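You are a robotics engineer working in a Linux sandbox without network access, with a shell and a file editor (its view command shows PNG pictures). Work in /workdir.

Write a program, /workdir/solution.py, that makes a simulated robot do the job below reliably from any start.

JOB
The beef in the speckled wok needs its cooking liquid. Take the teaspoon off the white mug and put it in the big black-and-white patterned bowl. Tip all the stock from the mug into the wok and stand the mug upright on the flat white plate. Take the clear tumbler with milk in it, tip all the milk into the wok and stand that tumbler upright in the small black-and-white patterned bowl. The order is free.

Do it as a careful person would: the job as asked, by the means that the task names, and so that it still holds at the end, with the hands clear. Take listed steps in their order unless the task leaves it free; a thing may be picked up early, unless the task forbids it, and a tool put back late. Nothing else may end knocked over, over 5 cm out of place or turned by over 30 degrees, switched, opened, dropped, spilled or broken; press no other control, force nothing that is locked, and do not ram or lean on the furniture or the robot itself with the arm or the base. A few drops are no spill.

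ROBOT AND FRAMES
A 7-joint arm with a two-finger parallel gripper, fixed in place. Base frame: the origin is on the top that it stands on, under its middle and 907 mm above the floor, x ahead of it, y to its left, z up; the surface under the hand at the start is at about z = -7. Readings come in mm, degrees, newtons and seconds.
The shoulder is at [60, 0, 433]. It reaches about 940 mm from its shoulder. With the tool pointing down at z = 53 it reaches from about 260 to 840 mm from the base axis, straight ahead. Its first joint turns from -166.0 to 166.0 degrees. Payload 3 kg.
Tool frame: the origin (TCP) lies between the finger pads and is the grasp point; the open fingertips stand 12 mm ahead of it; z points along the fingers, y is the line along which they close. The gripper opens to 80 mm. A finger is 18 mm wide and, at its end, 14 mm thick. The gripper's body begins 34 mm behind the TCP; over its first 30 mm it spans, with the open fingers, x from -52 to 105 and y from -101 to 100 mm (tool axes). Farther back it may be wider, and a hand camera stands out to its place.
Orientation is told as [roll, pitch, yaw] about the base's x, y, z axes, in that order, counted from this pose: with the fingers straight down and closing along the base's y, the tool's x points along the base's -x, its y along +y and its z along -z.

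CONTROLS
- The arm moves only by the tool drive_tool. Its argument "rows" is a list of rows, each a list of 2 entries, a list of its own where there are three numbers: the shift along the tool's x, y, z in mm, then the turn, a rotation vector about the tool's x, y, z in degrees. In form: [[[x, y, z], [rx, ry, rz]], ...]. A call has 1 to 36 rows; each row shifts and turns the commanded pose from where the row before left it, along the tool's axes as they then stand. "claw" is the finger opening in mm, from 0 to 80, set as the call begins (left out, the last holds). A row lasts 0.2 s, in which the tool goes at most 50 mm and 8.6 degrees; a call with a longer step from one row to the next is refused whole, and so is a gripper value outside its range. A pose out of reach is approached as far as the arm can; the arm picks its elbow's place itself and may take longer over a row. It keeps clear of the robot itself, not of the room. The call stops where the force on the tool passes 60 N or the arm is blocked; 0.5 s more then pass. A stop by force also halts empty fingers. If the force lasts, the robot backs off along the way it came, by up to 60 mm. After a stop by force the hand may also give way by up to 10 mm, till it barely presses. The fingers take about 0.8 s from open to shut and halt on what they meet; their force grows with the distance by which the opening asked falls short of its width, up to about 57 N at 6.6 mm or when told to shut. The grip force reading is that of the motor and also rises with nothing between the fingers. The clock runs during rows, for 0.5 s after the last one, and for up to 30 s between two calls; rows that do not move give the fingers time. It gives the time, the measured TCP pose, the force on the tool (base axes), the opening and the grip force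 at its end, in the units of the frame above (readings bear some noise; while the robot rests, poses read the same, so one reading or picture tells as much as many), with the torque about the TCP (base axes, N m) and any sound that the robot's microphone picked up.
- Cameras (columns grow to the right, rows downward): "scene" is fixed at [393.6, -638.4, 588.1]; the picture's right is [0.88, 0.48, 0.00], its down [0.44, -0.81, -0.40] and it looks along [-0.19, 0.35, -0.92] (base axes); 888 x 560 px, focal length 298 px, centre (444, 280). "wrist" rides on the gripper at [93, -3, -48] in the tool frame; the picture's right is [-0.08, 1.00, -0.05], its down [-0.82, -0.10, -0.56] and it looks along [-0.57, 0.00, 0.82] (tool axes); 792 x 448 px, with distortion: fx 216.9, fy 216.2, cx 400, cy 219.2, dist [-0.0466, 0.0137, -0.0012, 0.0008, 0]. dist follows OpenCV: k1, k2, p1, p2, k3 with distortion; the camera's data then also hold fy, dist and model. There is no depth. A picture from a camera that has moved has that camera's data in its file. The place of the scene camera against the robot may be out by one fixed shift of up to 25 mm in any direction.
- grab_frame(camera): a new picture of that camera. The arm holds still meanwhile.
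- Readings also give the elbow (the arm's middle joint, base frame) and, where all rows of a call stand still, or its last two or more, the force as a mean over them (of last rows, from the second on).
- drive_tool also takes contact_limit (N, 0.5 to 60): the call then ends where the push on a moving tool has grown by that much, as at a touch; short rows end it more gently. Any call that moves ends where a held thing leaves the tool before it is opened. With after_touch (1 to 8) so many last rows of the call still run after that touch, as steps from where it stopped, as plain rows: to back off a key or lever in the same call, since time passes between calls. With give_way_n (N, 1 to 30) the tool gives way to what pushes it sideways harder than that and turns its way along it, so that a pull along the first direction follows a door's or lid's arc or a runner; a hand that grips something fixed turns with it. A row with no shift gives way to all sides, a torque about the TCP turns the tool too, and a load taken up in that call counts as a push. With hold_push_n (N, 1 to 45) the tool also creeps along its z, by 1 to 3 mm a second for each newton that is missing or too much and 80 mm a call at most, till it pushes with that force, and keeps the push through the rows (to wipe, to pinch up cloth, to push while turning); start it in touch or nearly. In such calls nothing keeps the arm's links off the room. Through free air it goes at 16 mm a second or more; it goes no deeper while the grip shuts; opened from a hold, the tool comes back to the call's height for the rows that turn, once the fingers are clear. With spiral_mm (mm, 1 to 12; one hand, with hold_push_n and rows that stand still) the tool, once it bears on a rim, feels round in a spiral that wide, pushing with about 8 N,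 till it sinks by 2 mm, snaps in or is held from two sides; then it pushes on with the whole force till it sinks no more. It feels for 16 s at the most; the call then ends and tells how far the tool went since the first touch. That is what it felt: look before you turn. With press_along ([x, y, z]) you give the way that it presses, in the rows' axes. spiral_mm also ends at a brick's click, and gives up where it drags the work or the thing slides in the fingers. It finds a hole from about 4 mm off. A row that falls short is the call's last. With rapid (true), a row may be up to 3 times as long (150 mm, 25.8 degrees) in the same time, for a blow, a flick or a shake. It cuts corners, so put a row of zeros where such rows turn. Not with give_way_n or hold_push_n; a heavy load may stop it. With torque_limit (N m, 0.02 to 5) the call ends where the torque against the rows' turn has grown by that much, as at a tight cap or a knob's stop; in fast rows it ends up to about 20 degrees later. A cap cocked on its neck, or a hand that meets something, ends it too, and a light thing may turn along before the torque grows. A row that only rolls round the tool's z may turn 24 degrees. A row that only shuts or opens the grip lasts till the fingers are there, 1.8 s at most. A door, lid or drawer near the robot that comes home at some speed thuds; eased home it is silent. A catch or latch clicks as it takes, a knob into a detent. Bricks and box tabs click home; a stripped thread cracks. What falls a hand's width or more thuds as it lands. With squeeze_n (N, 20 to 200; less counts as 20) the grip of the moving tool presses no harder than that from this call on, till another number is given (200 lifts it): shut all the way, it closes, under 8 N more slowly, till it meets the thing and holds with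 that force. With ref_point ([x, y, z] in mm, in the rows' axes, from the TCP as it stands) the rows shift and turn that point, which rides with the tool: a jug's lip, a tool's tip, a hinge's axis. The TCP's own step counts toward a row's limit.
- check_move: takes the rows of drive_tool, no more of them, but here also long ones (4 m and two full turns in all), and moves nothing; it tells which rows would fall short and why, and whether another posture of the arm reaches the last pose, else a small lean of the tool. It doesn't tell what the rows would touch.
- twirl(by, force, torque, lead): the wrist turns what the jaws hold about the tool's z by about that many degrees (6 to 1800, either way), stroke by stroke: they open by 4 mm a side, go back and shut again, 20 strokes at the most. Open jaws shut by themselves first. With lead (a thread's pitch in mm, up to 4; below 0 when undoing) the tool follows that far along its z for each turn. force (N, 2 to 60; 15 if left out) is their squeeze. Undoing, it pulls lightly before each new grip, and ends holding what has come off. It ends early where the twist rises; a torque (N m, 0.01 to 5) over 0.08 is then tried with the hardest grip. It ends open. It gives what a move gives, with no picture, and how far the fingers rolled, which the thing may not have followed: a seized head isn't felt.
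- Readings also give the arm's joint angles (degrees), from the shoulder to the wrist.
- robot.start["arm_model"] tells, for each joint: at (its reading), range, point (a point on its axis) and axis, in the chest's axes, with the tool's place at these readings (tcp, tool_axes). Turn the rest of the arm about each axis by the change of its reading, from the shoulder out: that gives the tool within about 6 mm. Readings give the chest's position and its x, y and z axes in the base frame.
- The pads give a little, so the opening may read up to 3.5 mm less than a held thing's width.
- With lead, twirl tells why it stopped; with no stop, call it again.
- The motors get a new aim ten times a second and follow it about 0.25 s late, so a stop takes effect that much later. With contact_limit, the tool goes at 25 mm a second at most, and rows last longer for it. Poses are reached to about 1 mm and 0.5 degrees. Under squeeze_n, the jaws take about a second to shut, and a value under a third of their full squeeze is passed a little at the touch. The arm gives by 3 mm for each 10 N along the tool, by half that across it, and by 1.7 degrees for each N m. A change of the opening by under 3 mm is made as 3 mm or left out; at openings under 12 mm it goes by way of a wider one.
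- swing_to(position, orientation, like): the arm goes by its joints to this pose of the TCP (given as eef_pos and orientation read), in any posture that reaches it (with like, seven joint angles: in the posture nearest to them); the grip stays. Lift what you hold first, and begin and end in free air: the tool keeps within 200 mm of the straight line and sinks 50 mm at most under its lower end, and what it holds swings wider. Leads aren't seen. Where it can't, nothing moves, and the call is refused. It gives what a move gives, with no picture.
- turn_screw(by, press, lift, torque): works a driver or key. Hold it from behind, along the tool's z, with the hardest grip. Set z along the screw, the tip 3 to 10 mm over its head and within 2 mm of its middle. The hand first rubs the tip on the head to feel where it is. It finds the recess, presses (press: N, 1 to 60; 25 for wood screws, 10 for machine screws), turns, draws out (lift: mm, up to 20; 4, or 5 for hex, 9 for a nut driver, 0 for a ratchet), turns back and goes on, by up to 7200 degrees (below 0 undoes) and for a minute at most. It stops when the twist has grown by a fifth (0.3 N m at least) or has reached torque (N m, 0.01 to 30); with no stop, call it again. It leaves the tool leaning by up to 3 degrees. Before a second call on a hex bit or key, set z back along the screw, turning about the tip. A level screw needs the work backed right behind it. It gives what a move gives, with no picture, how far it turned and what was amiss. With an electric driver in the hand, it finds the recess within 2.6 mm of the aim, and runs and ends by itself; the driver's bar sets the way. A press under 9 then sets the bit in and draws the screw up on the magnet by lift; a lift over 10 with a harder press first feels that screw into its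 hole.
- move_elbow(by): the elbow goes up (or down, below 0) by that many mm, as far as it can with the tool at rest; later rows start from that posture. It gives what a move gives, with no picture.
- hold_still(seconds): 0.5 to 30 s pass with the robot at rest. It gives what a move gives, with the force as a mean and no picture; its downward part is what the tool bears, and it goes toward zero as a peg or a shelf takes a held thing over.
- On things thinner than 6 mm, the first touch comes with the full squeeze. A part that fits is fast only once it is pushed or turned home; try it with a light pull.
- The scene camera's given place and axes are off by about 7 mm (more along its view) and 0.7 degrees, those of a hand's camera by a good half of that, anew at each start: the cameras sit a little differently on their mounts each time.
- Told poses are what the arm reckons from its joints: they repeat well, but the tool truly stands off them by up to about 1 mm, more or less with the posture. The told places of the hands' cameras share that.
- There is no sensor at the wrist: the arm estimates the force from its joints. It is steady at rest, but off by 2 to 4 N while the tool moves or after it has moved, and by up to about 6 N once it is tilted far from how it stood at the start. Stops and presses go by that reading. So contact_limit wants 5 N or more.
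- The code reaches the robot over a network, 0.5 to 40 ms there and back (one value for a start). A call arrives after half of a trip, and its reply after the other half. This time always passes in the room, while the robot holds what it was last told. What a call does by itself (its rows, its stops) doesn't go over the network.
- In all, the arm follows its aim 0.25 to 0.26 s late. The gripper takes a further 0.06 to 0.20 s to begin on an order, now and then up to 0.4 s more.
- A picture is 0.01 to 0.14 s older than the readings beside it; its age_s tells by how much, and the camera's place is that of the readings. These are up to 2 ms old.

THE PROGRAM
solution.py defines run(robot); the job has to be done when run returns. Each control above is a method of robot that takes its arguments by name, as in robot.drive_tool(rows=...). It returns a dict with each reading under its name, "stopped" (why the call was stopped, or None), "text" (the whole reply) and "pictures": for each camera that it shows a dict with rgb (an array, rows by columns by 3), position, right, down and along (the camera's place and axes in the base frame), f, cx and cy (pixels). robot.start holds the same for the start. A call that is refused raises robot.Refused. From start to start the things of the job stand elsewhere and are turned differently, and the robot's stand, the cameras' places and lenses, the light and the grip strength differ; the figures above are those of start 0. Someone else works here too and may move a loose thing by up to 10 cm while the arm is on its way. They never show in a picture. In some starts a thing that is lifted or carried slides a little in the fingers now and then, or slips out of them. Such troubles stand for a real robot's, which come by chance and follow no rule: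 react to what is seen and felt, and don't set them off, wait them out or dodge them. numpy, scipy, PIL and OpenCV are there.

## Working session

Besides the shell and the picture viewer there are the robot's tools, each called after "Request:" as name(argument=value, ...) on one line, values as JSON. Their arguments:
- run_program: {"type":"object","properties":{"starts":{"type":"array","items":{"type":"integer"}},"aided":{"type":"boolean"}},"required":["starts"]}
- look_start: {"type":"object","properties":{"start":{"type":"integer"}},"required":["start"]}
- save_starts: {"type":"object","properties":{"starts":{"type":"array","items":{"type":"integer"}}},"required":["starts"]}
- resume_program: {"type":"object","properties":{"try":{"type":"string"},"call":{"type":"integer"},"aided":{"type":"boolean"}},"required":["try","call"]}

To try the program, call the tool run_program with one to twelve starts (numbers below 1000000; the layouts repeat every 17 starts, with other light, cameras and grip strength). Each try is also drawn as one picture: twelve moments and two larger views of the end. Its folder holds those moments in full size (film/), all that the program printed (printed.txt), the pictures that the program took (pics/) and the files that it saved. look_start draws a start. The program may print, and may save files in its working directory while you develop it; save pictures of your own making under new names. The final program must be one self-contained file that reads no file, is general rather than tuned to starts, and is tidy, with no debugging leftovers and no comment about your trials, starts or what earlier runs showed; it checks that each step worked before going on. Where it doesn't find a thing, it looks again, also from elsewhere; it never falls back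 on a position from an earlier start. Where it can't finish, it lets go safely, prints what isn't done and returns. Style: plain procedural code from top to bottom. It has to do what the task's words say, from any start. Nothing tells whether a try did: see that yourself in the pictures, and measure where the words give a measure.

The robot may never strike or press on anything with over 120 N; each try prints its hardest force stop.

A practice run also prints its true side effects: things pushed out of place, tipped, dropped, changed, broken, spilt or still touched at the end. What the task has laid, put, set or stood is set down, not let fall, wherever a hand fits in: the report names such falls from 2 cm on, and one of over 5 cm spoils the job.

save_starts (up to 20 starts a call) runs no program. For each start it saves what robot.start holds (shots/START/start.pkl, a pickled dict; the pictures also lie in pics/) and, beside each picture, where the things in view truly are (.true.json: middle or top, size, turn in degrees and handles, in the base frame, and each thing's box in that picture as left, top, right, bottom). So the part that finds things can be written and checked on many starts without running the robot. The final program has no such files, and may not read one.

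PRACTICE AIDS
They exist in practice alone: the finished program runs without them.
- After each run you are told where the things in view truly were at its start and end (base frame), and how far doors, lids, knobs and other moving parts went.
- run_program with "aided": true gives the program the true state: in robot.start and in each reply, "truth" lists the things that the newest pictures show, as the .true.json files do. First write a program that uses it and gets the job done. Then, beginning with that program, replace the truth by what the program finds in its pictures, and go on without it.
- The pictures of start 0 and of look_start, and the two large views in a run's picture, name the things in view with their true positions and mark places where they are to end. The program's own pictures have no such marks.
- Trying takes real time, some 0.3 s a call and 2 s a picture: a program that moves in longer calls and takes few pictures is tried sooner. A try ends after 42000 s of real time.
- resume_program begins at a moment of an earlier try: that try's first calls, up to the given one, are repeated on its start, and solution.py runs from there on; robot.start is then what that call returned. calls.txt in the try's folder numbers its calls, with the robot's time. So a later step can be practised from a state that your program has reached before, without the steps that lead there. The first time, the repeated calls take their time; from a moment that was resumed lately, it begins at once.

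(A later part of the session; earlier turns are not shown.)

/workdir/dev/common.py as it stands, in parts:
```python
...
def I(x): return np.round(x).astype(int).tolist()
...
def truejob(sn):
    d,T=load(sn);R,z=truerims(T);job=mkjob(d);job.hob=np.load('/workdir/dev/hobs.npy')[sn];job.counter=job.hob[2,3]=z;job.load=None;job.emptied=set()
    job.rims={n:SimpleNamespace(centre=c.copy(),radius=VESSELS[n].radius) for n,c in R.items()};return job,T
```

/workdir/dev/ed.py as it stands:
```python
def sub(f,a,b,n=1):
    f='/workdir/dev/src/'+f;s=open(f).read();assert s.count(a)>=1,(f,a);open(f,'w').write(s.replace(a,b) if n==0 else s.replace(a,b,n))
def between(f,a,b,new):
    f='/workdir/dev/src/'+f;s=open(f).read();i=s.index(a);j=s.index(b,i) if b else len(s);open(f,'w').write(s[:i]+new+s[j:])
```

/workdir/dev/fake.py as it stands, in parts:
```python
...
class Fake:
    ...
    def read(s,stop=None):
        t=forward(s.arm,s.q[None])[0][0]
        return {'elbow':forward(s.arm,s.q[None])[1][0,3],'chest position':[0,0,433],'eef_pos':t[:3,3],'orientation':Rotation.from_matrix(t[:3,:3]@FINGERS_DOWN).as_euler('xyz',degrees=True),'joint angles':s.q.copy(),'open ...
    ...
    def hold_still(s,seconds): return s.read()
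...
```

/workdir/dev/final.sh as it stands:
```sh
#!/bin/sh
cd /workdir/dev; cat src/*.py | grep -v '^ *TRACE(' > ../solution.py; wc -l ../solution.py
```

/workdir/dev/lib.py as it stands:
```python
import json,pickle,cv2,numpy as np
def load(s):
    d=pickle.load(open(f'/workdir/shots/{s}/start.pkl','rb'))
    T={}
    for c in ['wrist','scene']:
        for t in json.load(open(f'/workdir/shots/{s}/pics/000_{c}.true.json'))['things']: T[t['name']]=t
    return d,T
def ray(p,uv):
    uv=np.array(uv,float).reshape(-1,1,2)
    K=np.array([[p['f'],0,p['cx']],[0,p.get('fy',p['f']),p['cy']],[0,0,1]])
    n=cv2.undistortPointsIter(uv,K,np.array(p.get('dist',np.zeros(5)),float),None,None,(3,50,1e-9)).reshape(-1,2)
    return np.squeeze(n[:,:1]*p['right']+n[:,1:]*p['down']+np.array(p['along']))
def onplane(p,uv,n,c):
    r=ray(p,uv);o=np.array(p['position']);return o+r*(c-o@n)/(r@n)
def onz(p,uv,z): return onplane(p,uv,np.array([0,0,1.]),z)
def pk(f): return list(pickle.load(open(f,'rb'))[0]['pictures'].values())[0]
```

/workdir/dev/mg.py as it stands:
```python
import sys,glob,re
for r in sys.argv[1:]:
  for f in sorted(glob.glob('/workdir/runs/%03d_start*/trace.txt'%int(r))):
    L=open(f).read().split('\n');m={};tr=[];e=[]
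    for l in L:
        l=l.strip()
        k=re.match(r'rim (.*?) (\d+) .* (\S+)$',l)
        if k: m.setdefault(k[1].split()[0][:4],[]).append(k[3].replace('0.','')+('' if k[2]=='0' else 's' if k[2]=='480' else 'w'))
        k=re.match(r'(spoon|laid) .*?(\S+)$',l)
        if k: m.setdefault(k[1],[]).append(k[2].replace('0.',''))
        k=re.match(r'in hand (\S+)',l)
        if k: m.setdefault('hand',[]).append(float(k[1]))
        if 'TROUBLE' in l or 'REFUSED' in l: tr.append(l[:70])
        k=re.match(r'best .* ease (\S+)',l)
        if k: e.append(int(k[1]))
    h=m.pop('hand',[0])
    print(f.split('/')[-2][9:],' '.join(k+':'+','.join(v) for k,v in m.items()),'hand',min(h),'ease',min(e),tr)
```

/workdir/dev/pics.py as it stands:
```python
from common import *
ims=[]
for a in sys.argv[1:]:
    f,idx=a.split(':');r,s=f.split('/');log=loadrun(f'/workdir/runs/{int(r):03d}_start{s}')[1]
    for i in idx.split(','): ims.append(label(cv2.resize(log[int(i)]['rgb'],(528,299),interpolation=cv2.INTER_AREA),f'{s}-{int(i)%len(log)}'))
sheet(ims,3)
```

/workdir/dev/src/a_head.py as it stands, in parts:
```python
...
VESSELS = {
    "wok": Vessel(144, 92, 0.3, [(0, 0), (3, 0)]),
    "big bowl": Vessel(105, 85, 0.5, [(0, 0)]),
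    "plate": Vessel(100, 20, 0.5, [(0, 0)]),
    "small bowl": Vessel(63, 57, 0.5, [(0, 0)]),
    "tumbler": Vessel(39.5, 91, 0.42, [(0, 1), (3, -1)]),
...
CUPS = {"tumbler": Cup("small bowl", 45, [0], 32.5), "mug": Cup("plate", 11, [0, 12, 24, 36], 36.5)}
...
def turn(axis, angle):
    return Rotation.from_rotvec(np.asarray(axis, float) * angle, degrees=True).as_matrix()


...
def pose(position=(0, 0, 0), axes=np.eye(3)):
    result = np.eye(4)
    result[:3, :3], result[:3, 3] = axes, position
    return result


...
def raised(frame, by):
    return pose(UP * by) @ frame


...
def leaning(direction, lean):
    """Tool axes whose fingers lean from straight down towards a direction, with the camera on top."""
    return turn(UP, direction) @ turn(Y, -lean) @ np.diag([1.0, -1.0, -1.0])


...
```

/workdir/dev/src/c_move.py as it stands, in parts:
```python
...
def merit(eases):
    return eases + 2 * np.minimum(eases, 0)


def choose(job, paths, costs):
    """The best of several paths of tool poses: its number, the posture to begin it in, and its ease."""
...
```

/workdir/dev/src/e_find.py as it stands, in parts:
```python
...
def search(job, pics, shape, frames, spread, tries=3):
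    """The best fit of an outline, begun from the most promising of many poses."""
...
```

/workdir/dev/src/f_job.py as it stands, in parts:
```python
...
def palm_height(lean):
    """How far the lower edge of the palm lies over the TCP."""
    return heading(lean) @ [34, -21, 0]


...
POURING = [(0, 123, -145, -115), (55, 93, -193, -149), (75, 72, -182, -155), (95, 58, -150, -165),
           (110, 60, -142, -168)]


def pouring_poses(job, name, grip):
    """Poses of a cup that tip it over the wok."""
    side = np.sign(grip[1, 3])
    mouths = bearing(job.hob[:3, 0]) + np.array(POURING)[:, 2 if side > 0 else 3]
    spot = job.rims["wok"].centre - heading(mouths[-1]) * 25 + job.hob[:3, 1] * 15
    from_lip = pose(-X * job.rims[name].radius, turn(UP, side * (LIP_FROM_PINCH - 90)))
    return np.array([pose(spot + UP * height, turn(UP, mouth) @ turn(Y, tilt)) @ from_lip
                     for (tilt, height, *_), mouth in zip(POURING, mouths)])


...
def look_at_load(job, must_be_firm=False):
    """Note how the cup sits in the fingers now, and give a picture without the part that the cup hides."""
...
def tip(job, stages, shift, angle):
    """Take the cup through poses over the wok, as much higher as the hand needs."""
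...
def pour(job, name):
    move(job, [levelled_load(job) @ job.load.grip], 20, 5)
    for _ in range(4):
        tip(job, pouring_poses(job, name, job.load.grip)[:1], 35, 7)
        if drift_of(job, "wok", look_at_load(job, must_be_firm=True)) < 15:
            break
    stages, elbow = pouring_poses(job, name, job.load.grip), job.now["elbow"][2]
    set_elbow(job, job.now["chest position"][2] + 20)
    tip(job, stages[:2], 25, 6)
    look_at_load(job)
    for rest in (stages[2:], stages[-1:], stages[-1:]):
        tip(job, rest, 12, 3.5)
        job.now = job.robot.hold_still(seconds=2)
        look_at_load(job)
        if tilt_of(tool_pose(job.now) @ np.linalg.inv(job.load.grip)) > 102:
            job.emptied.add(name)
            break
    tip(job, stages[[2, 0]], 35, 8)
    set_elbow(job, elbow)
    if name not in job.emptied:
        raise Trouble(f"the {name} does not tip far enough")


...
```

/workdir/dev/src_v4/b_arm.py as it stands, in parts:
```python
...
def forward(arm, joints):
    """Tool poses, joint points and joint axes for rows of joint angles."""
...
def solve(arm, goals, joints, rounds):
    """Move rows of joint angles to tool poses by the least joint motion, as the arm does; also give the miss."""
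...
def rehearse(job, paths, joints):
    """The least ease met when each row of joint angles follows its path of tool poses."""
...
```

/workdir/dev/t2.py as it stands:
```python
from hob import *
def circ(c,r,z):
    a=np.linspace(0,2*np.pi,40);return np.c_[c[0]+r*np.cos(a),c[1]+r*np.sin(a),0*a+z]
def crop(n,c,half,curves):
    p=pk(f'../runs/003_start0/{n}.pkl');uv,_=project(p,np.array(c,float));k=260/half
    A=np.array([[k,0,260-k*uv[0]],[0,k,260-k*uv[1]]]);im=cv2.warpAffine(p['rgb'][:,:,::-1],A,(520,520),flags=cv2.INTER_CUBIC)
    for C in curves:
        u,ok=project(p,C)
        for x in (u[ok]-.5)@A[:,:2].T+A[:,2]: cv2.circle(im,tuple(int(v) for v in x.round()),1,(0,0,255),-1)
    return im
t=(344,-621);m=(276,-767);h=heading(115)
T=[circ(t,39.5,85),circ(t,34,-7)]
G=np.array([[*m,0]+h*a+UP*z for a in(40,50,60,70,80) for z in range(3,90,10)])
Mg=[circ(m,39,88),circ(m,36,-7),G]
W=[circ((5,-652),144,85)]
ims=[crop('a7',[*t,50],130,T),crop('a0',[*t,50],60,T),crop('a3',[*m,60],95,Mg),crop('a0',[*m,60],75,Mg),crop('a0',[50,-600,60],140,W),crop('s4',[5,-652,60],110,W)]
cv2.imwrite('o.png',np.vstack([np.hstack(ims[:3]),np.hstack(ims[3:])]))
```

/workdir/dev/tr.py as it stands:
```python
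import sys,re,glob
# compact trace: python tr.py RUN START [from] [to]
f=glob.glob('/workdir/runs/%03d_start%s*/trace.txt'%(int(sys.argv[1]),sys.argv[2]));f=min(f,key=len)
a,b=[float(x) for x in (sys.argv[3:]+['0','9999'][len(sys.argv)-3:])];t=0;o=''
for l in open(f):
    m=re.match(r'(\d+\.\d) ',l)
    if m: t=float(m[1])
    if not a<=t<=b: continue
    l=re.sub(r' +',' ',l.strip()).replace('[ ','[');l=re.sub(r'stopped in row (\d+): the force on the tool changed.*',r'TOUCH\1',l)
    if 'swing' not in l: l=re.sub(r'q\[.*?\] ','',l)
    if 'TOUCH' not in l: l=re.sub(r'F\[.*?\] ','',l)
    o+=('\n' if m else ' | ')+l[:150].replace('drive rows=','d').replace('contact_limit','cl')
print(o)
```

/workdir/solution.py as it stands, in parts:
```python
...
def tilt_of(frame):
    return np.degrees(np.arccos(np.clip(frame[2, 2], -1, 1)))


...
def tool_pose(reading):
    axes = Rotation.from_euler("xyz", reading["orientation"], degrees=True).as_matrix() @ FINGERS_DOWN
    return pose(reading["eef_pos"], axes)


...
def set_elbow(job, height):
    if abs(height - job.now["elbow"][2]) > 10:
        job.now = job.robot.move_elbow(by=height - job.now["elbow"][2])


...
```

View /workdir/runs/039_start100/drops.png

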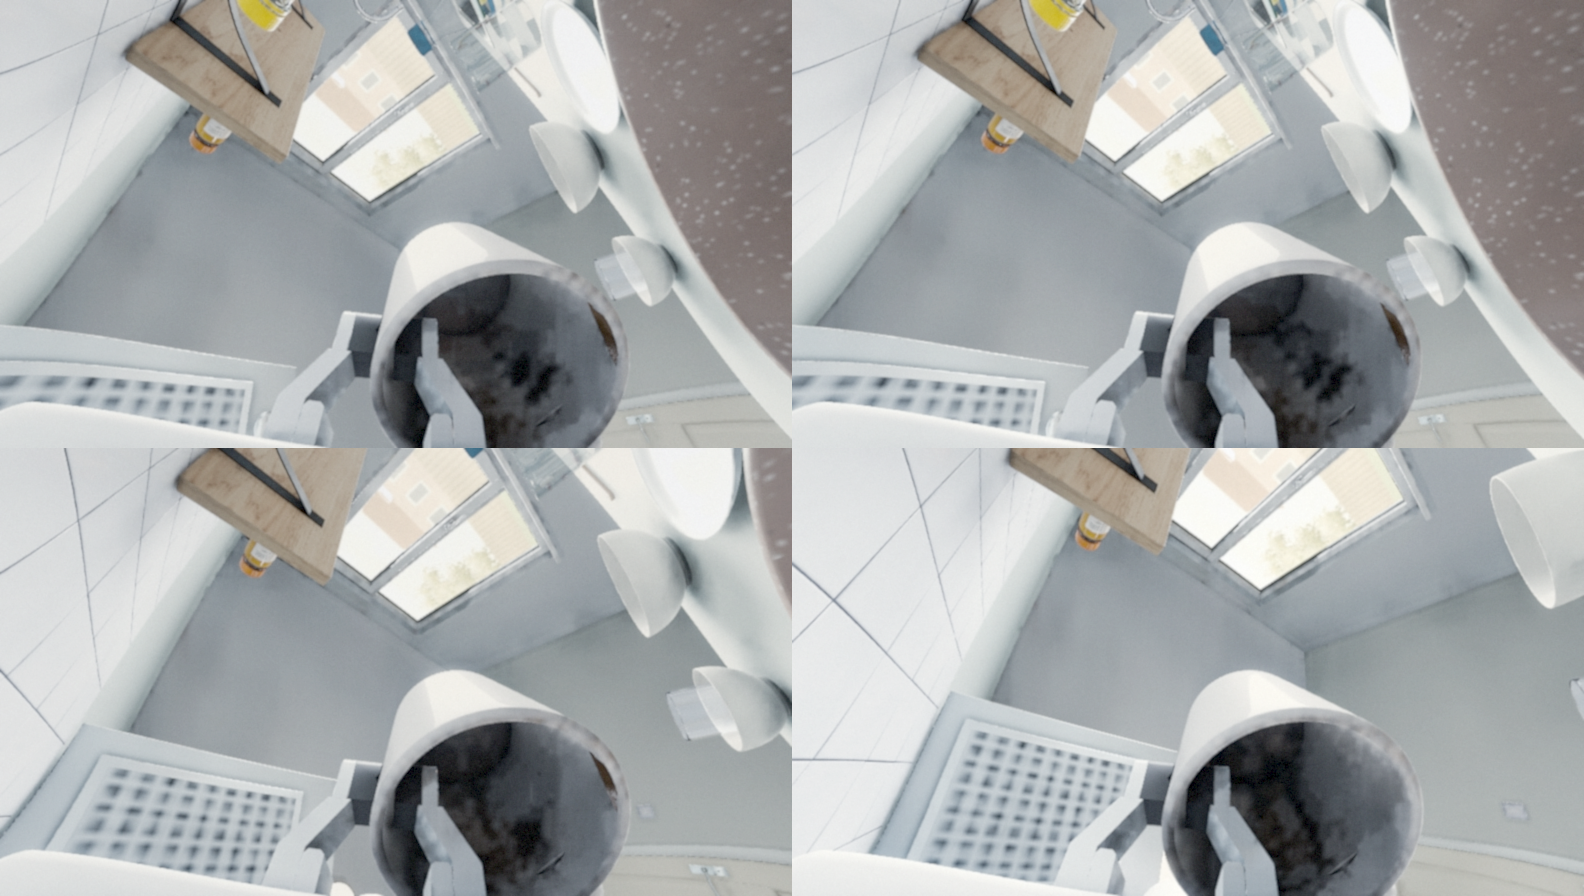

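```bash
cd /workdir/dev; cat > t1.py <<'E'
from common import *
import re
cases=[]
for f in sorted(glob.glob('/workdir/runs/02[0-5]_*')):
    s=int(f.split('start')[1]);H=[l for l in open(f+'/trace.txt') if ' hold_' in l]
    if len(H)!=2: continue
    for name,l in zip(CUPS,H):
        job,T=truejob(s);job.task=name;job.worked_on={name};q=np.array(re.search(r'q\[(.*?)\]',l)[1].split(),float)
        job.now=dict(job.now,opening=5)
        tool=forward(job.arm,q[None])[0][0];flare = np.degrees((VESSELS[name].radius - CUPS[name].foot) / VESSELS[name].height)
        G=[pose([0, side * 35.5, 5 - palm_height(lean)], turn(X, -side * flare) @ leaning(0, lean)) for side in (1,-1) for lean in (15,25,35)]
        err=[np.abs((pouring_poses(job,name,g)[-1]@g-tool)[:3,:3]).max() for g in G]
        if min(err)>0.2: continue
        g=G[np.argmin(err)];job.load=SimpleNamespace(name=name,grip=g);cases.append((s,name,job,q,tool,g))
print(len(cases),sum(c[5][1,3]<0 for c in cases))
P0=list(POURING)
for side in (1,-1):
  for tilt in (110,135):
    for m in (-110,-120,-130,-142,-155,-168,-180):
        POURING[:]=P0+[(tilt,60,m,m)];E=[];Rz=[]
        for s,name,job,q,tool,g in cases:
            if g[1,3]*side<0: continue
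            st=pouring_poses(job,name,g)[-1];rises=np.arange(0,91,15)
            e=rehearse(job,np.array([[tool,raised(st,r)@g] for r in rises]),np.tile(q,(7,1)));k=np.argmax(merit(e)-1.2*rises);E.append(e[k]);Rz.append(rises[k])
        if E: print(side,tilt,m,I(np.percentile(E,[0,10,50])),I(np.percentile(Rz,[50,90,100])))
print(np.percentile([c[3] for c in cases if c[5][1,3]>0],[0,50,100],axis=0))
E
python t1.py
```

```text
48 0
1 110 -110 [-65, -56, -46] [0, 0, 0]
1 110 -120 [-41, -33, -22] [0, 0, 0]
1 110 -130 [-13, -6, 7] [0, 0, 0]
1 110 -142 [14, 18, 25] [0, 0, 0]
1 110 -155 [1, 5, 18] [0, 0, 0]
1 110 -168 [-14, -12, 1] [0, 0, 15]
1 110 -180 [-280, -142, -14] [30, 90, 90]
1 135 -110 [-71, -64, -51] [0, 15, 30]
1 135 -120 [-50, -41, -29] [0, 0, 15]
1 135 -130 [-24, -15, -2] [15, 15, 30]
1 135 -142 [0, 0, 1] [15, 15, 30]
1 135 -155 [-14, -10, 0] [15, 15, 30]
1 135 -168 [-243, -141, -14] [15, 90, 90]
1 135 -180 [-433, -358, -268] [0, 90, 90]
[[ -69.   67.  -60.   98.  132.  115. -191.]
 [ -26.   70.  -54.  106.  141.  124. -187.]
 [  32.   74.  -49.  121.  150.  135. -184.]]
```

```bash
cd /workdir/dev; python - <<'E'
s=open('t1.py').read();s=s[:s.index('P0=list')]
s+='''
P0=list(POURING)
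for m,h in ((-138,60),(-142,60),(-146,60),(-142,75),(-146,75),(-142,90),(-146,90),(-146,105)):
    POURING[:]=P0+[(135,h,m,m)];E=[]
    for s,name,job,q,tool,g in cases:
        E.append(rehearse(job,np.array([[tool,pouring_poses(job,name,g)[-1]@g]]),q[None])[0])
    print(m,h,I(np.percentile(E,[0,10,50])))
    s,name,job,q,tool,g=cases[np.argmin(E)];q2,_=solve(job.arm,(pouring_poses(job,name,g)[-1]@g)[None],q[None],20);print('   ',I(q2[0]),why(job,q2[0]))
# the other side
for s in (0,5,9):
    job,T=truejob(s);job.task='mug';job.worked_on={'mug'};job.now=dict(job.now,opening=5)
    g=pose([0,-35.5,5-palm_height(25)],turn(X,2)@leaning(0,25));job.load=SimpleNamespace(name='mug',grip=g);r=[]
    for ex in ([],*[[(135,80,-144,m)] for m in (-150,-160,-170,-180)]):
        POURING[:]=P0+ex;r.append(choose(job,[pouring_poses(job,'mug',g)@g],[0])[2])
    print(s,I(r))
'''
open('t2.py','w').write(s)
E
python t2.py
```

```text
48 0
-138 60 [-28, -15, -14]
    [-78, 80, -34, 81, 146, 140, -178] clear -28 H[0, 0, -180] at hob [58, -116, 116]; j5 end 17
-142 60 [-28, -15, -14]
    [-32, 77, -37, 93, 150, 144, -181] clear -28 H[0, 0, -180] at hob [15, -111, 116]; j5 end 13
-146 60 [-28, -18, -15]
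    [-31, 76, -36, 97, 152, 143, -182] clear -28 H[0, 0, -180] at hob [10, -101, 116]; j5 end 11
-142 75 [-13, 0, 1]
    [-76, 76, -34, 88, 148, 139, -180] clear -13 H[0, 0, -180] at hob [52, -107, 131]; j5 end 16
-146 75 [-13, -2, 0]
    [-75, 75, -34, 91, 149, 138, -182] clear -13 H[0, 0, -180] at hob [46, -98, 131]; j5 end 14
-142 90 [1, 3, 15]
    [-29, 71, -39, 99, 156, 129, -178] clear 14 H[0, 75, -125] at hob [121, -17, 141]; j5 end 7
-146 90 [-3, 1, 13]
    [-28, 69, -38, 103, 158, 128, -179] clear 14 H[0, 75, -125] at hob [122, -10, 141]; j5 end 5
-146 105 [-2, 2, 14]
    [-27, 67, -39, 104, 158, 127, -179] clear 29 H[0, 75, -125] at hob [122, -10, 156]; j5 end 6
0 [15, -42, -18, 5, 5]
5 [20, -32, -8, 5, -2]
9 [18, -29, -5, 2, 0]
```

```bash
cd /workdir/dev; python - <<'E'
from ed import *
sub('f_job.py','(110, 60, -142, -168)]','(110, 60, -142, -168), (135, 95, -143, -172)]')
between('f_job.py','    for rest in (stages[2:], stages[-1:], stages[-1:]):','    set_elbow(job, elbow)','''    for rest in (stages[2:-1], stages[-1:], stages[-1:]):
        tip(job, rest, 12, 3.5)
        job.now = job.robot.hold_still(seconds=2)
        look_at_load(job)
        tilt = tilt_of(tool_pose(job.now) @ np.linalg.inv(job.load.grip))
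        if tilt > EMPTYING_TILT:
            job.emptied.add(name)
        if tilt > DRAINING_TILT:
            break
    tip(job, stages[[4, 2, 0]], 35, 8)
''')
sub('f_job.py','''

def pouring_poses''','''EMPTYING_TILT = 102  # leaves only drops
DRAINING_TILT = 130  # lets these run off, too


def pouring_poses''')
E
./build.sh wrap.py; sed -n '/^LIP_FROM/,/^def pouring_poses/p' ../solution.py
```

```text
1235 ../solution.py
LIP_FROM_PINCH = 145
# Stages of pouring: the cup's tilt, the height of its lip over the wok's rim, and the way that it tips, in the hob's
# axes, when it is pinched on the left and on the right.
POURING = [(0, 123, -145, -115), (55, 93, -193, -149), (75, 72, -182, -155), (95, 58, -150, -165),
           (110, 60, -142, -168), (135, 95, -143, -172)]
EMPTYING_TILT = 102  # leaves only drops
DRAINING_TILT = 130  # lets these run off, too


def pouring_poses(job, name, grip):
```

Request:
run_program(starts=[101,1060,73,1093,107,79], aided=true)

```text
start 101: the program ran to its end; ended at 149 s after 172 calls; force stops 0; side effects: none; picture: runs/040_start101/film.png
truly, at the start (base frame, mm): teaspoon middle [312.0, -777.0, 98.0], turned 133.0 degrees; serving bowl middle [713.0, -593.0, 40.0], turned 136.0 degrees; mug middle [300.0, -763.0, 45.0], turned 133.0 degrees; speckled wok middle [72.0, -573.0, 55.0], turned 74.0 degrees; side plate middle [502.0, -722.0, 7.0], turned 156.0 degrees; tumbler middle [401.0, -600.0, 43.0], turned 144.0 degrees; cereal bowl middle [448.0, -348.0, 26.0], turned -34.0 degrees; right zone key middle [-41.0, -305.0, 2.0], slid to -0.0 (shut 0.0, open 2.0); hob power key middle [-113.0, -243.0, 2.0], slid to -0.0 (shut 0.0, open 2.0); plus key middle [31.0, -367.0, 2.0], slid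 to -0.0 (shut 0.0, open 2.0); minus key middle [69.0, -400.0, 2.0], slid to -0.0 (shut 0.0, open 2.0)
truly, at the end (base frame, mm): teaspoon middle [703.0, -577.0, 25.0], turned 116.0 degrees; serving bowl middle [713.0, -593.0, 40.0], turned 136.0 degrees; mug middle [488.0, -712.0, 51.0], turned 148.0 degrees; speckled wok middle [72.0, -573.0, 55.0], turned 74.0 degrees; side plate middle [502.0, -722.0, 7.0], turned 156.0 degrees; tumbler middle [447.0, -347.0, 56.0], turned 114.0 degrees; cereal bowl middle [447.0, -347.0, 26.0], turned -34.0 degrees; left zone key middle [141.0, -462.0, 2.0], slid to -0.0 (shut 0.0, open 2.0); top hob unit pan drawer middle [261.0, -379.0, -125.0], slid to 0.0 (shut 0.0, open 475.0); minus key middle [69.0, -400.0, 2.0], slid to -0.0 (shut 0.0, open 2.0)
truly, parts that move: right zone key slides from 0 (shut) to 2 (open) mm: -0 at the start, -0 to -0 on the way, -0 at the end; hob power key slides from 0 (shut) to 2 (open) mm: -0 at the start, -0 to -0 on the way, -0 at the end; plus key slides from 0 (shut) to 2 (open) mm: -0 at the start, -0 to -0 on the way, -0 at the end; minus key slides from 0 (shut) to 2 (open) mm: -0 at the start, -0 to -0 on the way, -0 at the end; left zone key slides from 0 (shut) to 2 (open) mm: -0 at the start, -0 to -0 on the way, -0 at the end; top hob unit pan drawer slides from 0 (shut) to 475 (open) mm: 0 at the start, 0 to 0 on the way, 0 at the end; top left unit drawer slides from 0 (shut) to 475 (open) mm: 0 at the start, 0 to 0 on the way, 0 at the end

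start 1060: the program ran to its end; ended at 154 s after 170 calls; force stops 0; side effects: none; picture: runs/040_start1060/film.png
truly, at the start (base frame, mm): teaspoon middle [728.0, -385.0, 95.0], turned -174.0 degrees; serving bowl middle [832.0, -19.0, 37.0], turned -2.0 degrees; mug middle [710.0, -387.0, 42.0], turned -174.0 degrees; speckled wok middle [428.0, -392.0, 52.0], turned 118.0 degrees; side plate middle [886.0, -237.0, 4.0], turned 179.0 degrees; tumbler middle [683.0, -228.0, 40.0], turned 169.0 degrees; cereal bowl middle [540.0, 52.0, 23.0], turned -7.0 degrees
truly, at the end (base frame, mm): teaspoon middle [824.0, -35.0, 22.0], turned -122.0 degrees; serving bowl middle [832.0, -19.0, 37.0], turned -2.0 degrees; mug middle [861.0, -247.0, 48.0], turned -137.0 degrees; speckled wok middle [428.0, -392.0, 52.0], turned 118.0 degrees; side plate middle [886.0, -237.0, 4.0], turned 179.0 degrees; tumbler middle [536.0, 55.0, 53.0], turned 162.0 degrees; cereal bowl middle [536.0, 55.0, 23.0], turned -7.0 degrees; left zone key middle [415.0, -275.0, -1.0], slid to -0.0 (shut 0.0, open 2.0); top hob unit pan drawer middle [452.0, -134.0, -128.0], slid to 0.0 (shut 0.0, open 475.0); minus key middle [320.0, -276.0, -1.0], slid to -0.0 (shut 0.0, open 2.0)
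truly, parts that move: left zone key slides from 0 (shut) to 2 (open) mm: -0 at the start, -0 to -0 on the way, -0 at the end; top hob unit pan drawer slides from 0 (shut) to 475 (open) mm: 0 at the start, 0 to 0 on the way, 0 at the end; minus key slides from 0 (shut) to 2 (open) mm: -0 at the start, -0 to -0 on the way, -0 at the end; plus key slides from 0 (shut) to 2 (open) mm: -0 at the start, -0 to -0 on the way, -0 at the end; top left unit drawer slides from 0 (shut) to 475 (open) mm: 0 at the start, 0 to 0 on the way, 0 at the end

start 73: the program ran to its end; ended at 146 s after 126 calls; force stops 0; side effects: none; picture: runs/040_start73/film.png
truly, at the start (base frame, mm): teaspoon middle [317.0, -780.0, 95.0], turned 130.0 degrees; serving bowl middle [735.0, -593.0, 37.0], turned 136.0 degrees; mug middle [305.0, -766.0, 42.0], turned 130.0 degrees; speckled wok middle [90.0, -557.0, 52.0], turned 71.0 degrees; side plate middle [508.0, -751.0, 4.0], turned 135.0 degrees; tumbler middle [381.0, -619.0, 40.0], turned 137.0 degrees; cereal bowl middle [480.0, -361.0, 23.0], turned 92.0 degrees
truly, at the end (base frame, mm): teaspoon middle [728.0, -576.0, 21.0], turned 116.0 degrees; serving bowl middle [736.0, -593.0, 37.0], turned 136.0 degrees; mug middle [488.0, -746.0, 48.0], turned 169.0 degrees; speckled wok middle [90.0, -557.0, 52.0], turned 71.0 degrees; side plate middle [508.0, -751.0, 4.0], turned 135.0 degrees; tumbler middle [480.0, -363.0, 53.0], turned 110.0 degrees; cereal bowl middle [480.0, -363.0, 23.0], turned 92.0 degrees; left zone key middle [146.0, -461.0, -1.0], slid to -0.0 (shut 0.0, open 2.0); minus key middle [74.0, -399.0, -1.0], slid to -0.0 (shut 0.0, open 2.0); beef chunk middle [137.0, -615.0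, 18.0], turned 121.0 degrees
truly, parts that move: left zone key slides from 0 (shut) to 2 (open) mm: -0 at the start, -0 to -0 on the way, -0 at the end; minus key slides from 0 (shut) to 2 (open) mm: -0 at the start, -0 to -0 on the way, -0 at the end

start 1093: the program ran to its end; ended at 148 s after 140 calls; force stops 0; side effects: none; picture: runs/040_start1093/film.png
truly, at the start (base frame, mm): teaspoon middle [317.0, -780.0, 95.0], turned 130.0 degrees; serving bowl middle [735.0, -593.0, 37.0], turned 136.0 degrees; mug middle [305.0, -766.0, 42.0], turned 130.0 degrees; speckled wok middle [90.0, -557.0, 52.0], turned 71.0 degrees; side plate middle [508.0, -751.0, 4.0], turned 135.0 degrees; tumbler middle [381.0, -619.0, 40.0], turned 137.0 degrees; cereal bowl middle [480.0, -361.0, 23.0], turned 92.0 degrees; right zone key middle [-35.0, -303.0, -1.0], slid to -0.0 (shut 0.0, open 2.0); hob power key middle [-107.0, -241.0, -1.0], slid to -0.0 (shut 0.0, open 2.0); plus key middle [36.0, -366.0, -1.0], slid to -0.0 (shut 0.0, open 2.0); minus key middle [74.0, -399.0, -1.0], slid to -0.0 (shut 0.0, open 2.0)
truly, at the end (base frame, mm): teaspoon middle [719.0, -584.0, 22.0], turned 157.0 degrees; serving bowl middle [736.0, -593.0, 37.0], turned 136.0 degrees; mug middle [480.0, -732.0, 48.0], turned 156.0 degrees; speckled wok middle [90.0, -557.0, 52.0], turned 71.0 degrees; side plate middle [508.0, -751.0, 4.0], turned 135.0 degrees; tumbler middle [479.0, -359.0, 53.0], turned 112.0 degrees; cereal bowl middle [479.0, -359.0, 23.0], turned 92.0 degrees; measuring jug middle [688.0, -882.0, 67.0], turned 11.0 degrees; lid middle [269.0, -889.0, 262.0], turned -177.0 degrees; sweet soy bottle middle [418.0, -926.0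, 86.0], turned -178.0 degrees; sunflower oil bottle middle [269.0, -889.0, 131.0], turned -177.0 degrees; beef chunk middle [156.0, -675.0, 27.0], turned 47.0 degrees; beef chunk middle [137.0, -615.0, 18.0], turned 121.0 degrees
truly, parts that move: right zone key slides from 0 (shut) to 2 (open) mm: -0 at the start, -0 to -0 on the way, -0 at the end; hob power key slides from 0 (shut) to 2 (open) mm: -0 at the start, -0 to -0 on the way, -0 at the end; plus key slides from 0 (shut) to 2 (open) mm: -0 at the start, -0 to -0 on the way, -0 at the end; minus key slides from 0 (shut) to 2 (open) mm: -0 at the start, -0 to -0 on the way, -0 at the end; left zone key slides from 0 (shut) to 2 (open) mm: -0 at the start, -0 to -0 on the way, -0 at the end

start 107: the program ran to its end; ended at 146 s after 93 calls; force stops 0; side effects: none; picture: runs/040_start107/film.png
truly, at the start (base frame, mm): teaspoon middle [317.0, -780.0, 95.0], turned 130.0 degrees; serving bowl middle [735.0, -593.0, 37.0], turned 136.0 degrees; mug middle [305.0, -766.0, 42.0], turned 130.0 degrees; speckled wok middle [90.0, -557.0, 52.0], turned 71.0 degrees; side plate middle [507.0, -751.0, 4.0], turned 135.0 degrees; tumbler middle [380.0, -620.0, 40.0], turned 137.0 degrees; cereal bowl middle [480.0, -361.0, 23.0], turned 92.0 degrees; left zone key middle [146.0, -461.0, -1.0], slid to -0.0 (shut 0.0, open 2.0); minus key middle [74.0, -399.0, -1.0], slid to -0.0 (shut 0.0, open 2.0); plus key middle [36.0, -366.0, -1.0], slid to -0.0 (shut 0.0, open 2.0); shallot slice middle [49.0, -537.0, 24.0], turned 173.0 degrees; beef chunk middle [66.0, -548.0, 21.0], turned 119.0 degrees; garlic slice middle [75.0, -566.0, 26.0], turned -179.0 degrees; beef chunk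 middle [45.0, -552.0, 21.0], turned 154.0 degrees; beef chunk middle [105.0, -576.0, 18.0], turned 133.0 degrees; shallot slice middle [45.0, -571.0, 27.0], turned 180.0 degrees
truly, at the end (base frame, mm): teaspoon middle [722.0, -581.0, 22.0], turned 139.0 degrees; serving bowl middle [735.0, -593.0, 37.0], turned 136.0 degrees; mug middle [481.0, -740.0, 48.0], turned 175.0 degrees; speckled wok middle [90.0, -557.0, 52.0], turned 71.0 degrees; side plate middle [507.0, -751.0, 4.0], turned 135.0 degrees; tumbler middle [481.0, -358.0, 53.0], turned 109.0 degrees; cereal bowl middle [481.0, -358.0, 23.0], turned 92.0 degrees; measuring jug middle [687.0, -882.0, 67.0], turned 11.0 degrees; sweet soy bottle middle [418.0, -926.0, 86.0], turned -178.0 degrees; lid middle [269.0, -889.0, 262.0], turned -177.0 degrees; sunflower oil bottle middle [269.0, -889.0, 131.0], turned -177.0 degrees; beef chunk middle [156.0, -675.0, 27.0], turned 46.0 degrees; lid middle [552.0, -963.0, 48.0], turned -176.0 degrees
truly, parts that move: left zone key slides from 0 (shut) to 2 (open) mm: -0 at the start, -0 to -0 on the way, -0 at the end; minus key slides from 0 (shut) to 2 (open) mm: -0 at the start, -0 to -0 on the way, -0 at the end; plus key slides from 0 (shut) to 2 (open) mm: -0 at the start, -0 to -0 on the way, -0 at the end; right zone key slides from 0 (shut) to 2 (open) mm: -0 at the start, -0 to -0 on the way, -0 at the end

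start 79: the program ran to its end; ended at 143 s after 100 calls; force stops 0; side effects: none; picture: runs/040_start79/film.png
truly, at the start (base frame, mm): teaspoon middle [349.0, -725.0, 92.0], turned 136.0 degrees; serving bowl middle [727.0, -528.0, 33.0], turned -135.0 degrees; mug middle [336.0, -712.0, 38.0], turned 137.0 degrees; speckled wok middle [83.0, -552.0, 49.0], turned 83.0 degrees; side plate middle [549.0, -704.0, 1.0], turned 143.0 degrees; tumbler middle [417.0, -591.0, 37.0], turned 154.0 degrees; cereal bowl middle [499.0, -384.0, 20.0], turned 50.0 degrees; left zone key middle [156.0, -448.0, -4.0], slid to -0.0 (shut 0.0, open 2.0); beef chunk middle [161.0, -594.0, 17.0], turned -154.0 degrees; beef chunk middle [142.0, -598.0, 15.0], turned 134.0 degrees; beef chunk middle [126.0, -579.0, 14.0], turned 141.0 degrees; beef chunk middle [101.0, -567.0, 14.0], turned 145.0 degrees; garlic slice middle [70.0, -563.0, 23.0], turned -166.0 degrees; beef chunk middle [174.0, -653.0, 24.0], turned 63.0 degrees; beef chunk middle [104.0, -586.0, 15.0], turned -136.0 degrees; beef chunk middle [149.0, -633.0, 15.0], turned 129.0 degrees
truly, at the end (base frame, mm): teaspoon middle [723.0, -510.0, 18.0], turned 105.0 degrees; serving bowl middle [727.0, -528.0, 33.0], turned -135.0 degrees; mug middle [523.0, -698.0, 45.0], turned -169.0 degrees; speckled wok middle [83.0, -552.0, 49.0], turned 83.0 degrees; side plate middle [549.0, -704.0, 1.0], turned 143.0 degrees; tumbler middle [497.0, -381.0, 49.0], turned 170.0 degrees; cereal bowl middle [497.0, -381.0, 20.0], turned 50.0 degrees; left zone key middle [156.0, -448.0, -4.0], slid to -0.0 (shut 0.0, open 2.0); minus key middle [82.0, -388.0, -4.0], slid to -0.0 (shut 0.0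, open 2.0); beef chunk middle [141.0, -598.0, 15.0], turned 134.0 degrees
truly, parts that move: left zone key slides from 0 (shut) to 2 (open) mm: -0 at the start, -0 to -0 on the way, -0 at the end; minus key slides from 0 (shut) to 2 (open) mm: -0 at the start, -0 to -0 on the way, -0 at the end; plus key slides from 0 (shut) to 2 (open) mm: -0 at the start, -0 to -0 on the way, -0 at the end
```

```bash
cd /workdir/dev; python mg.py 40; for s in 101 1060; do grep glare ../runs/040_start$s/trace.txt | sed 's/ *glare//;s/0\.//g;s/ //g' | tr '\n' ' '; echo; done
```

```text
101 wok:50s,48,45 big:72s,71 plat:74s,71,74,76 smal:76s,72,62,65 tumb:76s,70,52,72 mug:53s,55,53,51,64,51,59 spoon:69,67 laid:54 hand 0.43 ease 0 []
1060 wok:51s,47,48 big:77s,67 plat:65s,60,60w,61,60 smal:74s,73,62,66 tumb:74s,66,53,71 mug:43s,42,41,41,52,41,60 spoon:64,66 laid:58 hand 0.43 ease -1 []
107 wok:55s,46,51 big:76s,68 plat:71s,61,66,68 smal:74s,72,63,69 tumb:64s,65,54,72 mug:45s,44,53,54,57,47,62 spoon:68,69 laid:53 hand 0.55 ease -1 []
1093 wok:47s,59,58 big:73s,62 plat:76s,69,68,65 smal:76s,70,64,66 tumb:68s,66,51,75 mug:48s,47,50,57,51,45,59 spoon:67,69 laid:58 hand 0.55 ease -2 []
73 wok:47s,48,49 big:75s,64 plat:75s,69,66,68 smal:74s,72,64,64 tumb:65s,65,55,74 mug:52s,53,57,61,64,50,59 spoon:66,66 laid:59 hand 0.58 ease 1 []
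79 wok:56s,49,53 big:81s,68 plat:82s,73,74,71 smal:81s,67,62,70 tumb:72s,69,57,72 mug:48s,41,44,48,52,49,63 spoon:66,69 laid:51 hand 0.51 ease 1 []
[45,44,39,3] [19,16,36,22] [22,25,28,26] [27,27,4,23] [3,22,28,25] [33,28,28,34] [36,21,47,55] [49,4,46,34] [3,5,46,39] [52,29,39,26] [52,38,22,43] [13,13,12,1] [4,41,39,38] [19,16,08] [33,14,18,23] [42,47,27,6] [59,6,56,44] [72,39,08] [28,33,3,32] [3,36,5,32] [35,38,32,44] [22,14,22,16] [13,33,35,16] [13,11] [35,23,23,32] [32,44,44,26] [34,52,64,31] [33,26,5,47] 
[19,18,24,32] [25,33,2,35] [38,37,41,37] [18,2,16,45] [43,45,23,34] [29,25,25,39] [28,31,19,31] [25,35,17,17] [41,3,28,44] [22,43,48,53] [49,52,51,44] [13,25,17,26] [3,38,36,32] [11] [14,2,18,19] [44,29,51,36] [47,48,52,49] [38,29,5,47] [53,32,45,47] [54,6,57,57] [44,33,55,5] [19,25,2,16] [29,29,31,32] [13,1] [18,18,17,15] [25,24,24,47] [33,28,47,48] [41,32,21,25] 
```

```bash
cd /workdir/dev; ./final.sh; for s in 101 1060 73 1093 107 79; do grep -c " hold_" ../runs/040_start$s/trace.txt | tr '\n' ' '; grep -E "TRUE (mug|tumbler)" ../runs/040_start$s/trace.txt | tr -d '[]' | awk '$7>100{printf "%s:%s ",$2,$7}'; grep -c "TRUE speckled" ../runs/040_start$s/trace.txt; done; python pics.py 40/107:14,17,27 40/79:17,24,27 40/73:17,27 40/1093:27
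```

```text
1195 ../solution.py
4 tumbler:113 tumbler:137 mug:110 mug:135 1
4 tumbler:109 tumbler:135 mug:110 mug:135 1
4 tumbler:109 tumbler:136 mug:110 mug:135 1
4 tumbler:111 tumbler:136 mug:109 mug:135 1
4 tumbler:109 tumbler:136 mug:110 mug:135 1
4 tumbler:109 tumbler:134 mug:111 mug:136 1
```

View /workdir/dev/o.png

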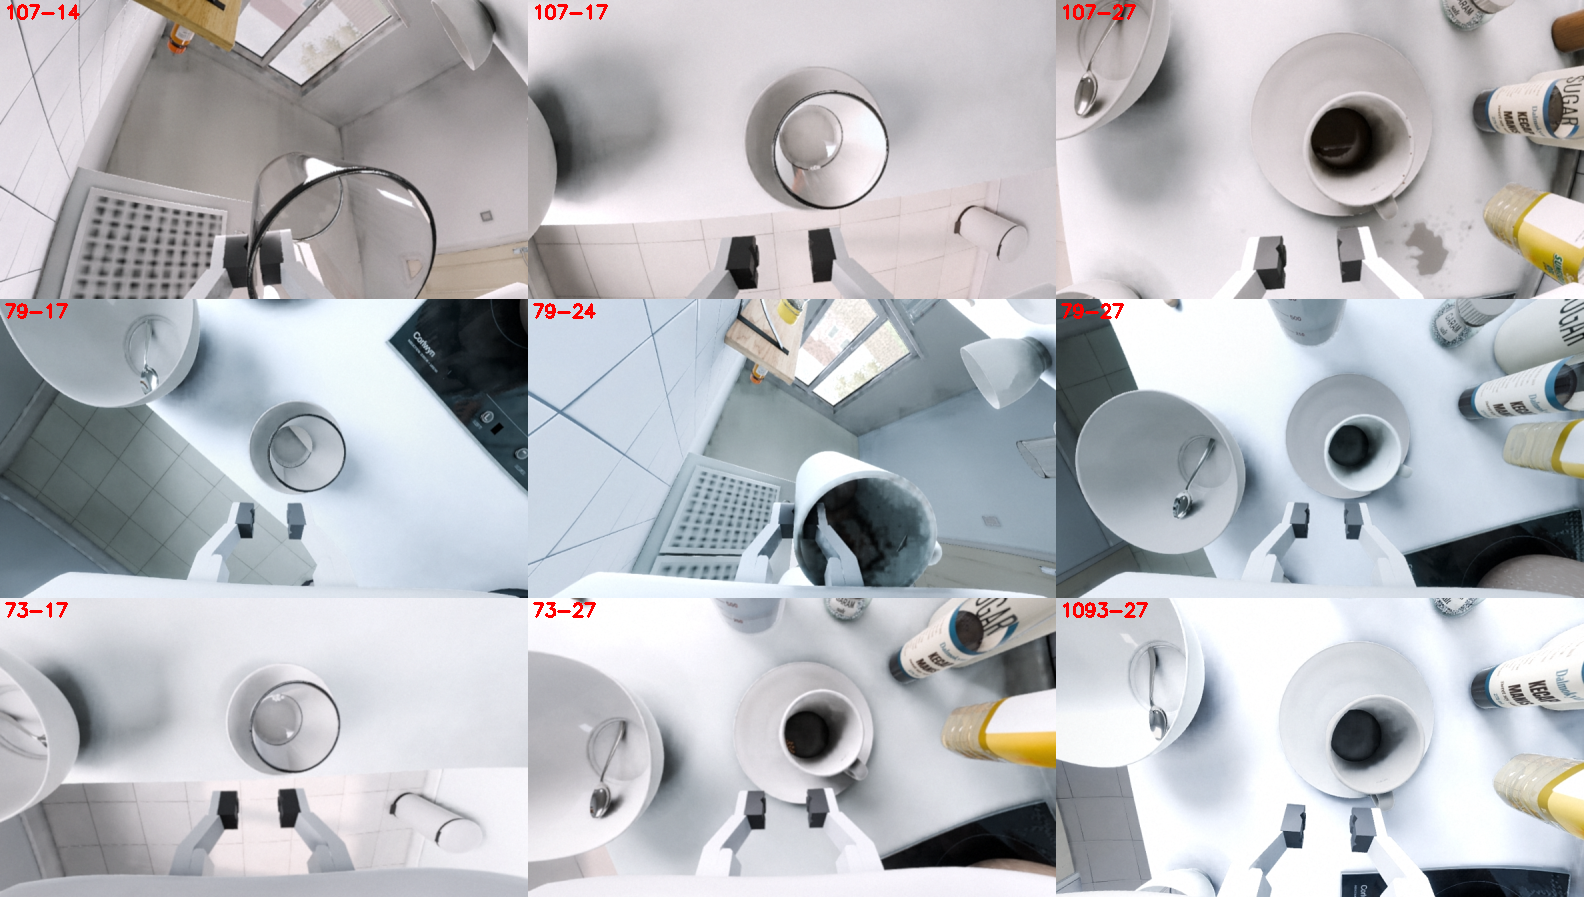

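```bash
cd /workdir/dev; python tr.py 40 107 88 150 | cut -c1-210; python pics.py 40/107:18,20,21,22,23,24,25,26,27
```

```text
89.1 d6 [534.6 -354.3 149.1] op 24.4/0.1 | pic 17 | glare [0.01] | rim tumbler 0 [482. -358. 100.2] 0.993 0.72 | rim small bowl 0 [480.8 -357.2 50.2] 1.003 0.69 | offset [1.1 -0.8 4.6] | best 4 of 12 ease 3 cos
92.5 d13 [337.7 -732.8 140.8] op 24.4/0.1 | pic 18 | glare [0.0] | rim mug 0 [316.7 -780.2 89.1] 1.005 0.57
94.0 d4 claw=32 [350.9 -769.3 113.7] op 32.4/0.1
96.1 d2 cl=8 [350.8 -768.8 72.3] op 32.4/0.1 | pic 19 | glare [0.04] | rim mug 0 [316.5 -780.2 89.1] 0.998 0.47
97.6 d2 claw=0 [350.7 -768.6 72. ] op 5.5/67.8
99.0 d4 [350. -769.4 97.1] op 5.5/68.1 | TRUE mug [304 -768 67 132 0] | pic 20 | glare [0.02] | in hand 0.59 [2.1 0.5 1.3] [-0.5 0.1]
100.8 d5 [351.2 -769.1 192.2] op 5.2/68.0 | TRUE mug [306 -770 157 133 2] | best 0 of 7 ease 5 cost 0 None
103.1 d9 [161. -655.7 191.6] op 5.2/67.7 | TRUE mug [137 -617 157 74 3] | pic 21 | glare [0.02] | in hand 0.55 [-0.3 -0.8 -3.2] [0.8 -2.6] | rim wok 0 [59. -641. 86.7] 1.007 0.51
104.9 move_ by=-128.89999999999998 [161.5 -656. 191.5] op 5.2/68.1 [347.1, -154.1, 458.8] | best 0 of 7 ease 22 cost 0 None
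108.0 d13 [108.5 -684.5 227.9] op 5.2/67.9 | TRUE mug [145 -672 186 30 55] | pic 22 | glare [0.03] | in hand 0.58 [0.1 0.1 -0.3] [-0.3 0.2] | best 0 of 7 ease 19 cost 0 None
113.4 d23 [82.7 -650.6 217.7] op 5.2/68.7 | TRUE mug [125 -615 203 91 110]
115.9 hold_ seconds=2 [82.4 -650.4 217.2] op 5.2/68.2 | pic 23 | glare [0.0] | in hand 0.64 [-0.1 0. -0.4] [-0.2 -0.2] | best 0 of 7 ease 15 cost 0 None
118.3 d8 [53.8 -648.2 241.2] op 5.1/68.4 | TRUE mug [99 -614 245 94 135]
120.8 hold_ seconds=2 [53.6 -648. 241.5] op 5.1/68.0 | pic 24 | glare [0.02] | in hand 0.67 [-0.1 -0.2 -0.4] [-0.1 -0.3] | best 0 of 7 ease 16 cost 0 None
125.9 d22 [160.4 -658.1 195.6] op 5.1/68.1 | TRUE mug [137 -618 162 73 1]
127.4 move_ by=127.0 [160.8 -657.9 195.4] op 5.1/68.0 [280.1, -195.1, 575.0]
128.1 d1 [161.3 -658.2 195.3] op 5.1/68.2 | best 33 of 36 ease -1 cost 14 [-91.7 69.2 46.7 69.7 -46.4 39.5 -194.6]
131.5 swing [728. -500.7 450.8] q[-22 38 -19 78 17 28 -171] op 5.1/68.6 | TRUE mug [697 -518 406 151 19]
134.2 swing [467.1 -702.2 195.1] q[-91 68 45 70 -44 39 -195] op 5.1/68.2 | TRUE mug [432 -732 161 175 1] | pic 25 | glare [0.07] | in hand 0.57 [-0.1 0.1 0.1] [0.1 0.1] | rim plate 0 [505.4 -751. 14.8] 0.989 0.
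136.2 d6 [516.2 -707.7 105.2] op 5.1/68.3 | TRUE mug [482 -738 72 175 0] | pic 26 | glare [0.01] | in hand 0.59 [0.1 0.3 0.6] [0.2 0.1] | rim plate 0 [505.7 -750.6 14.8] 0.992 0.66
137.3 d2 [515.4 -708.5 95.1] op 5.1/68.0 | TRUE mug [481 -739 62 175 0]
140.0 d15 cl=6 [515.4 -709. 81.5] F[-1.3 -0.7 2.9] op 5.1/67.9 TOUCH11 | TRUE mug [481 -740 48 175 0]
141.2 d2 claw=25.1 [515.5 -709. 81.4] op 25.1/0.1
143.1 d7 [485.6 -689.5 153.9] op 25.1/0.2 | pic 27 | glare [0.01] | rim mug 0 [498.5 -741. 96.3] 0.995 0.62 | rim plate 0 [505.3 -750.3 14.8] 0.987 0.68 | offset [-0.7 -1. -2. ] | best 1 of 3 ease 25 cost 0 [-3
146.1 swing [525.2 -561.8 239.1] q[-32 39 -21 103 -36 16 -106] op 25.1/0.0
```

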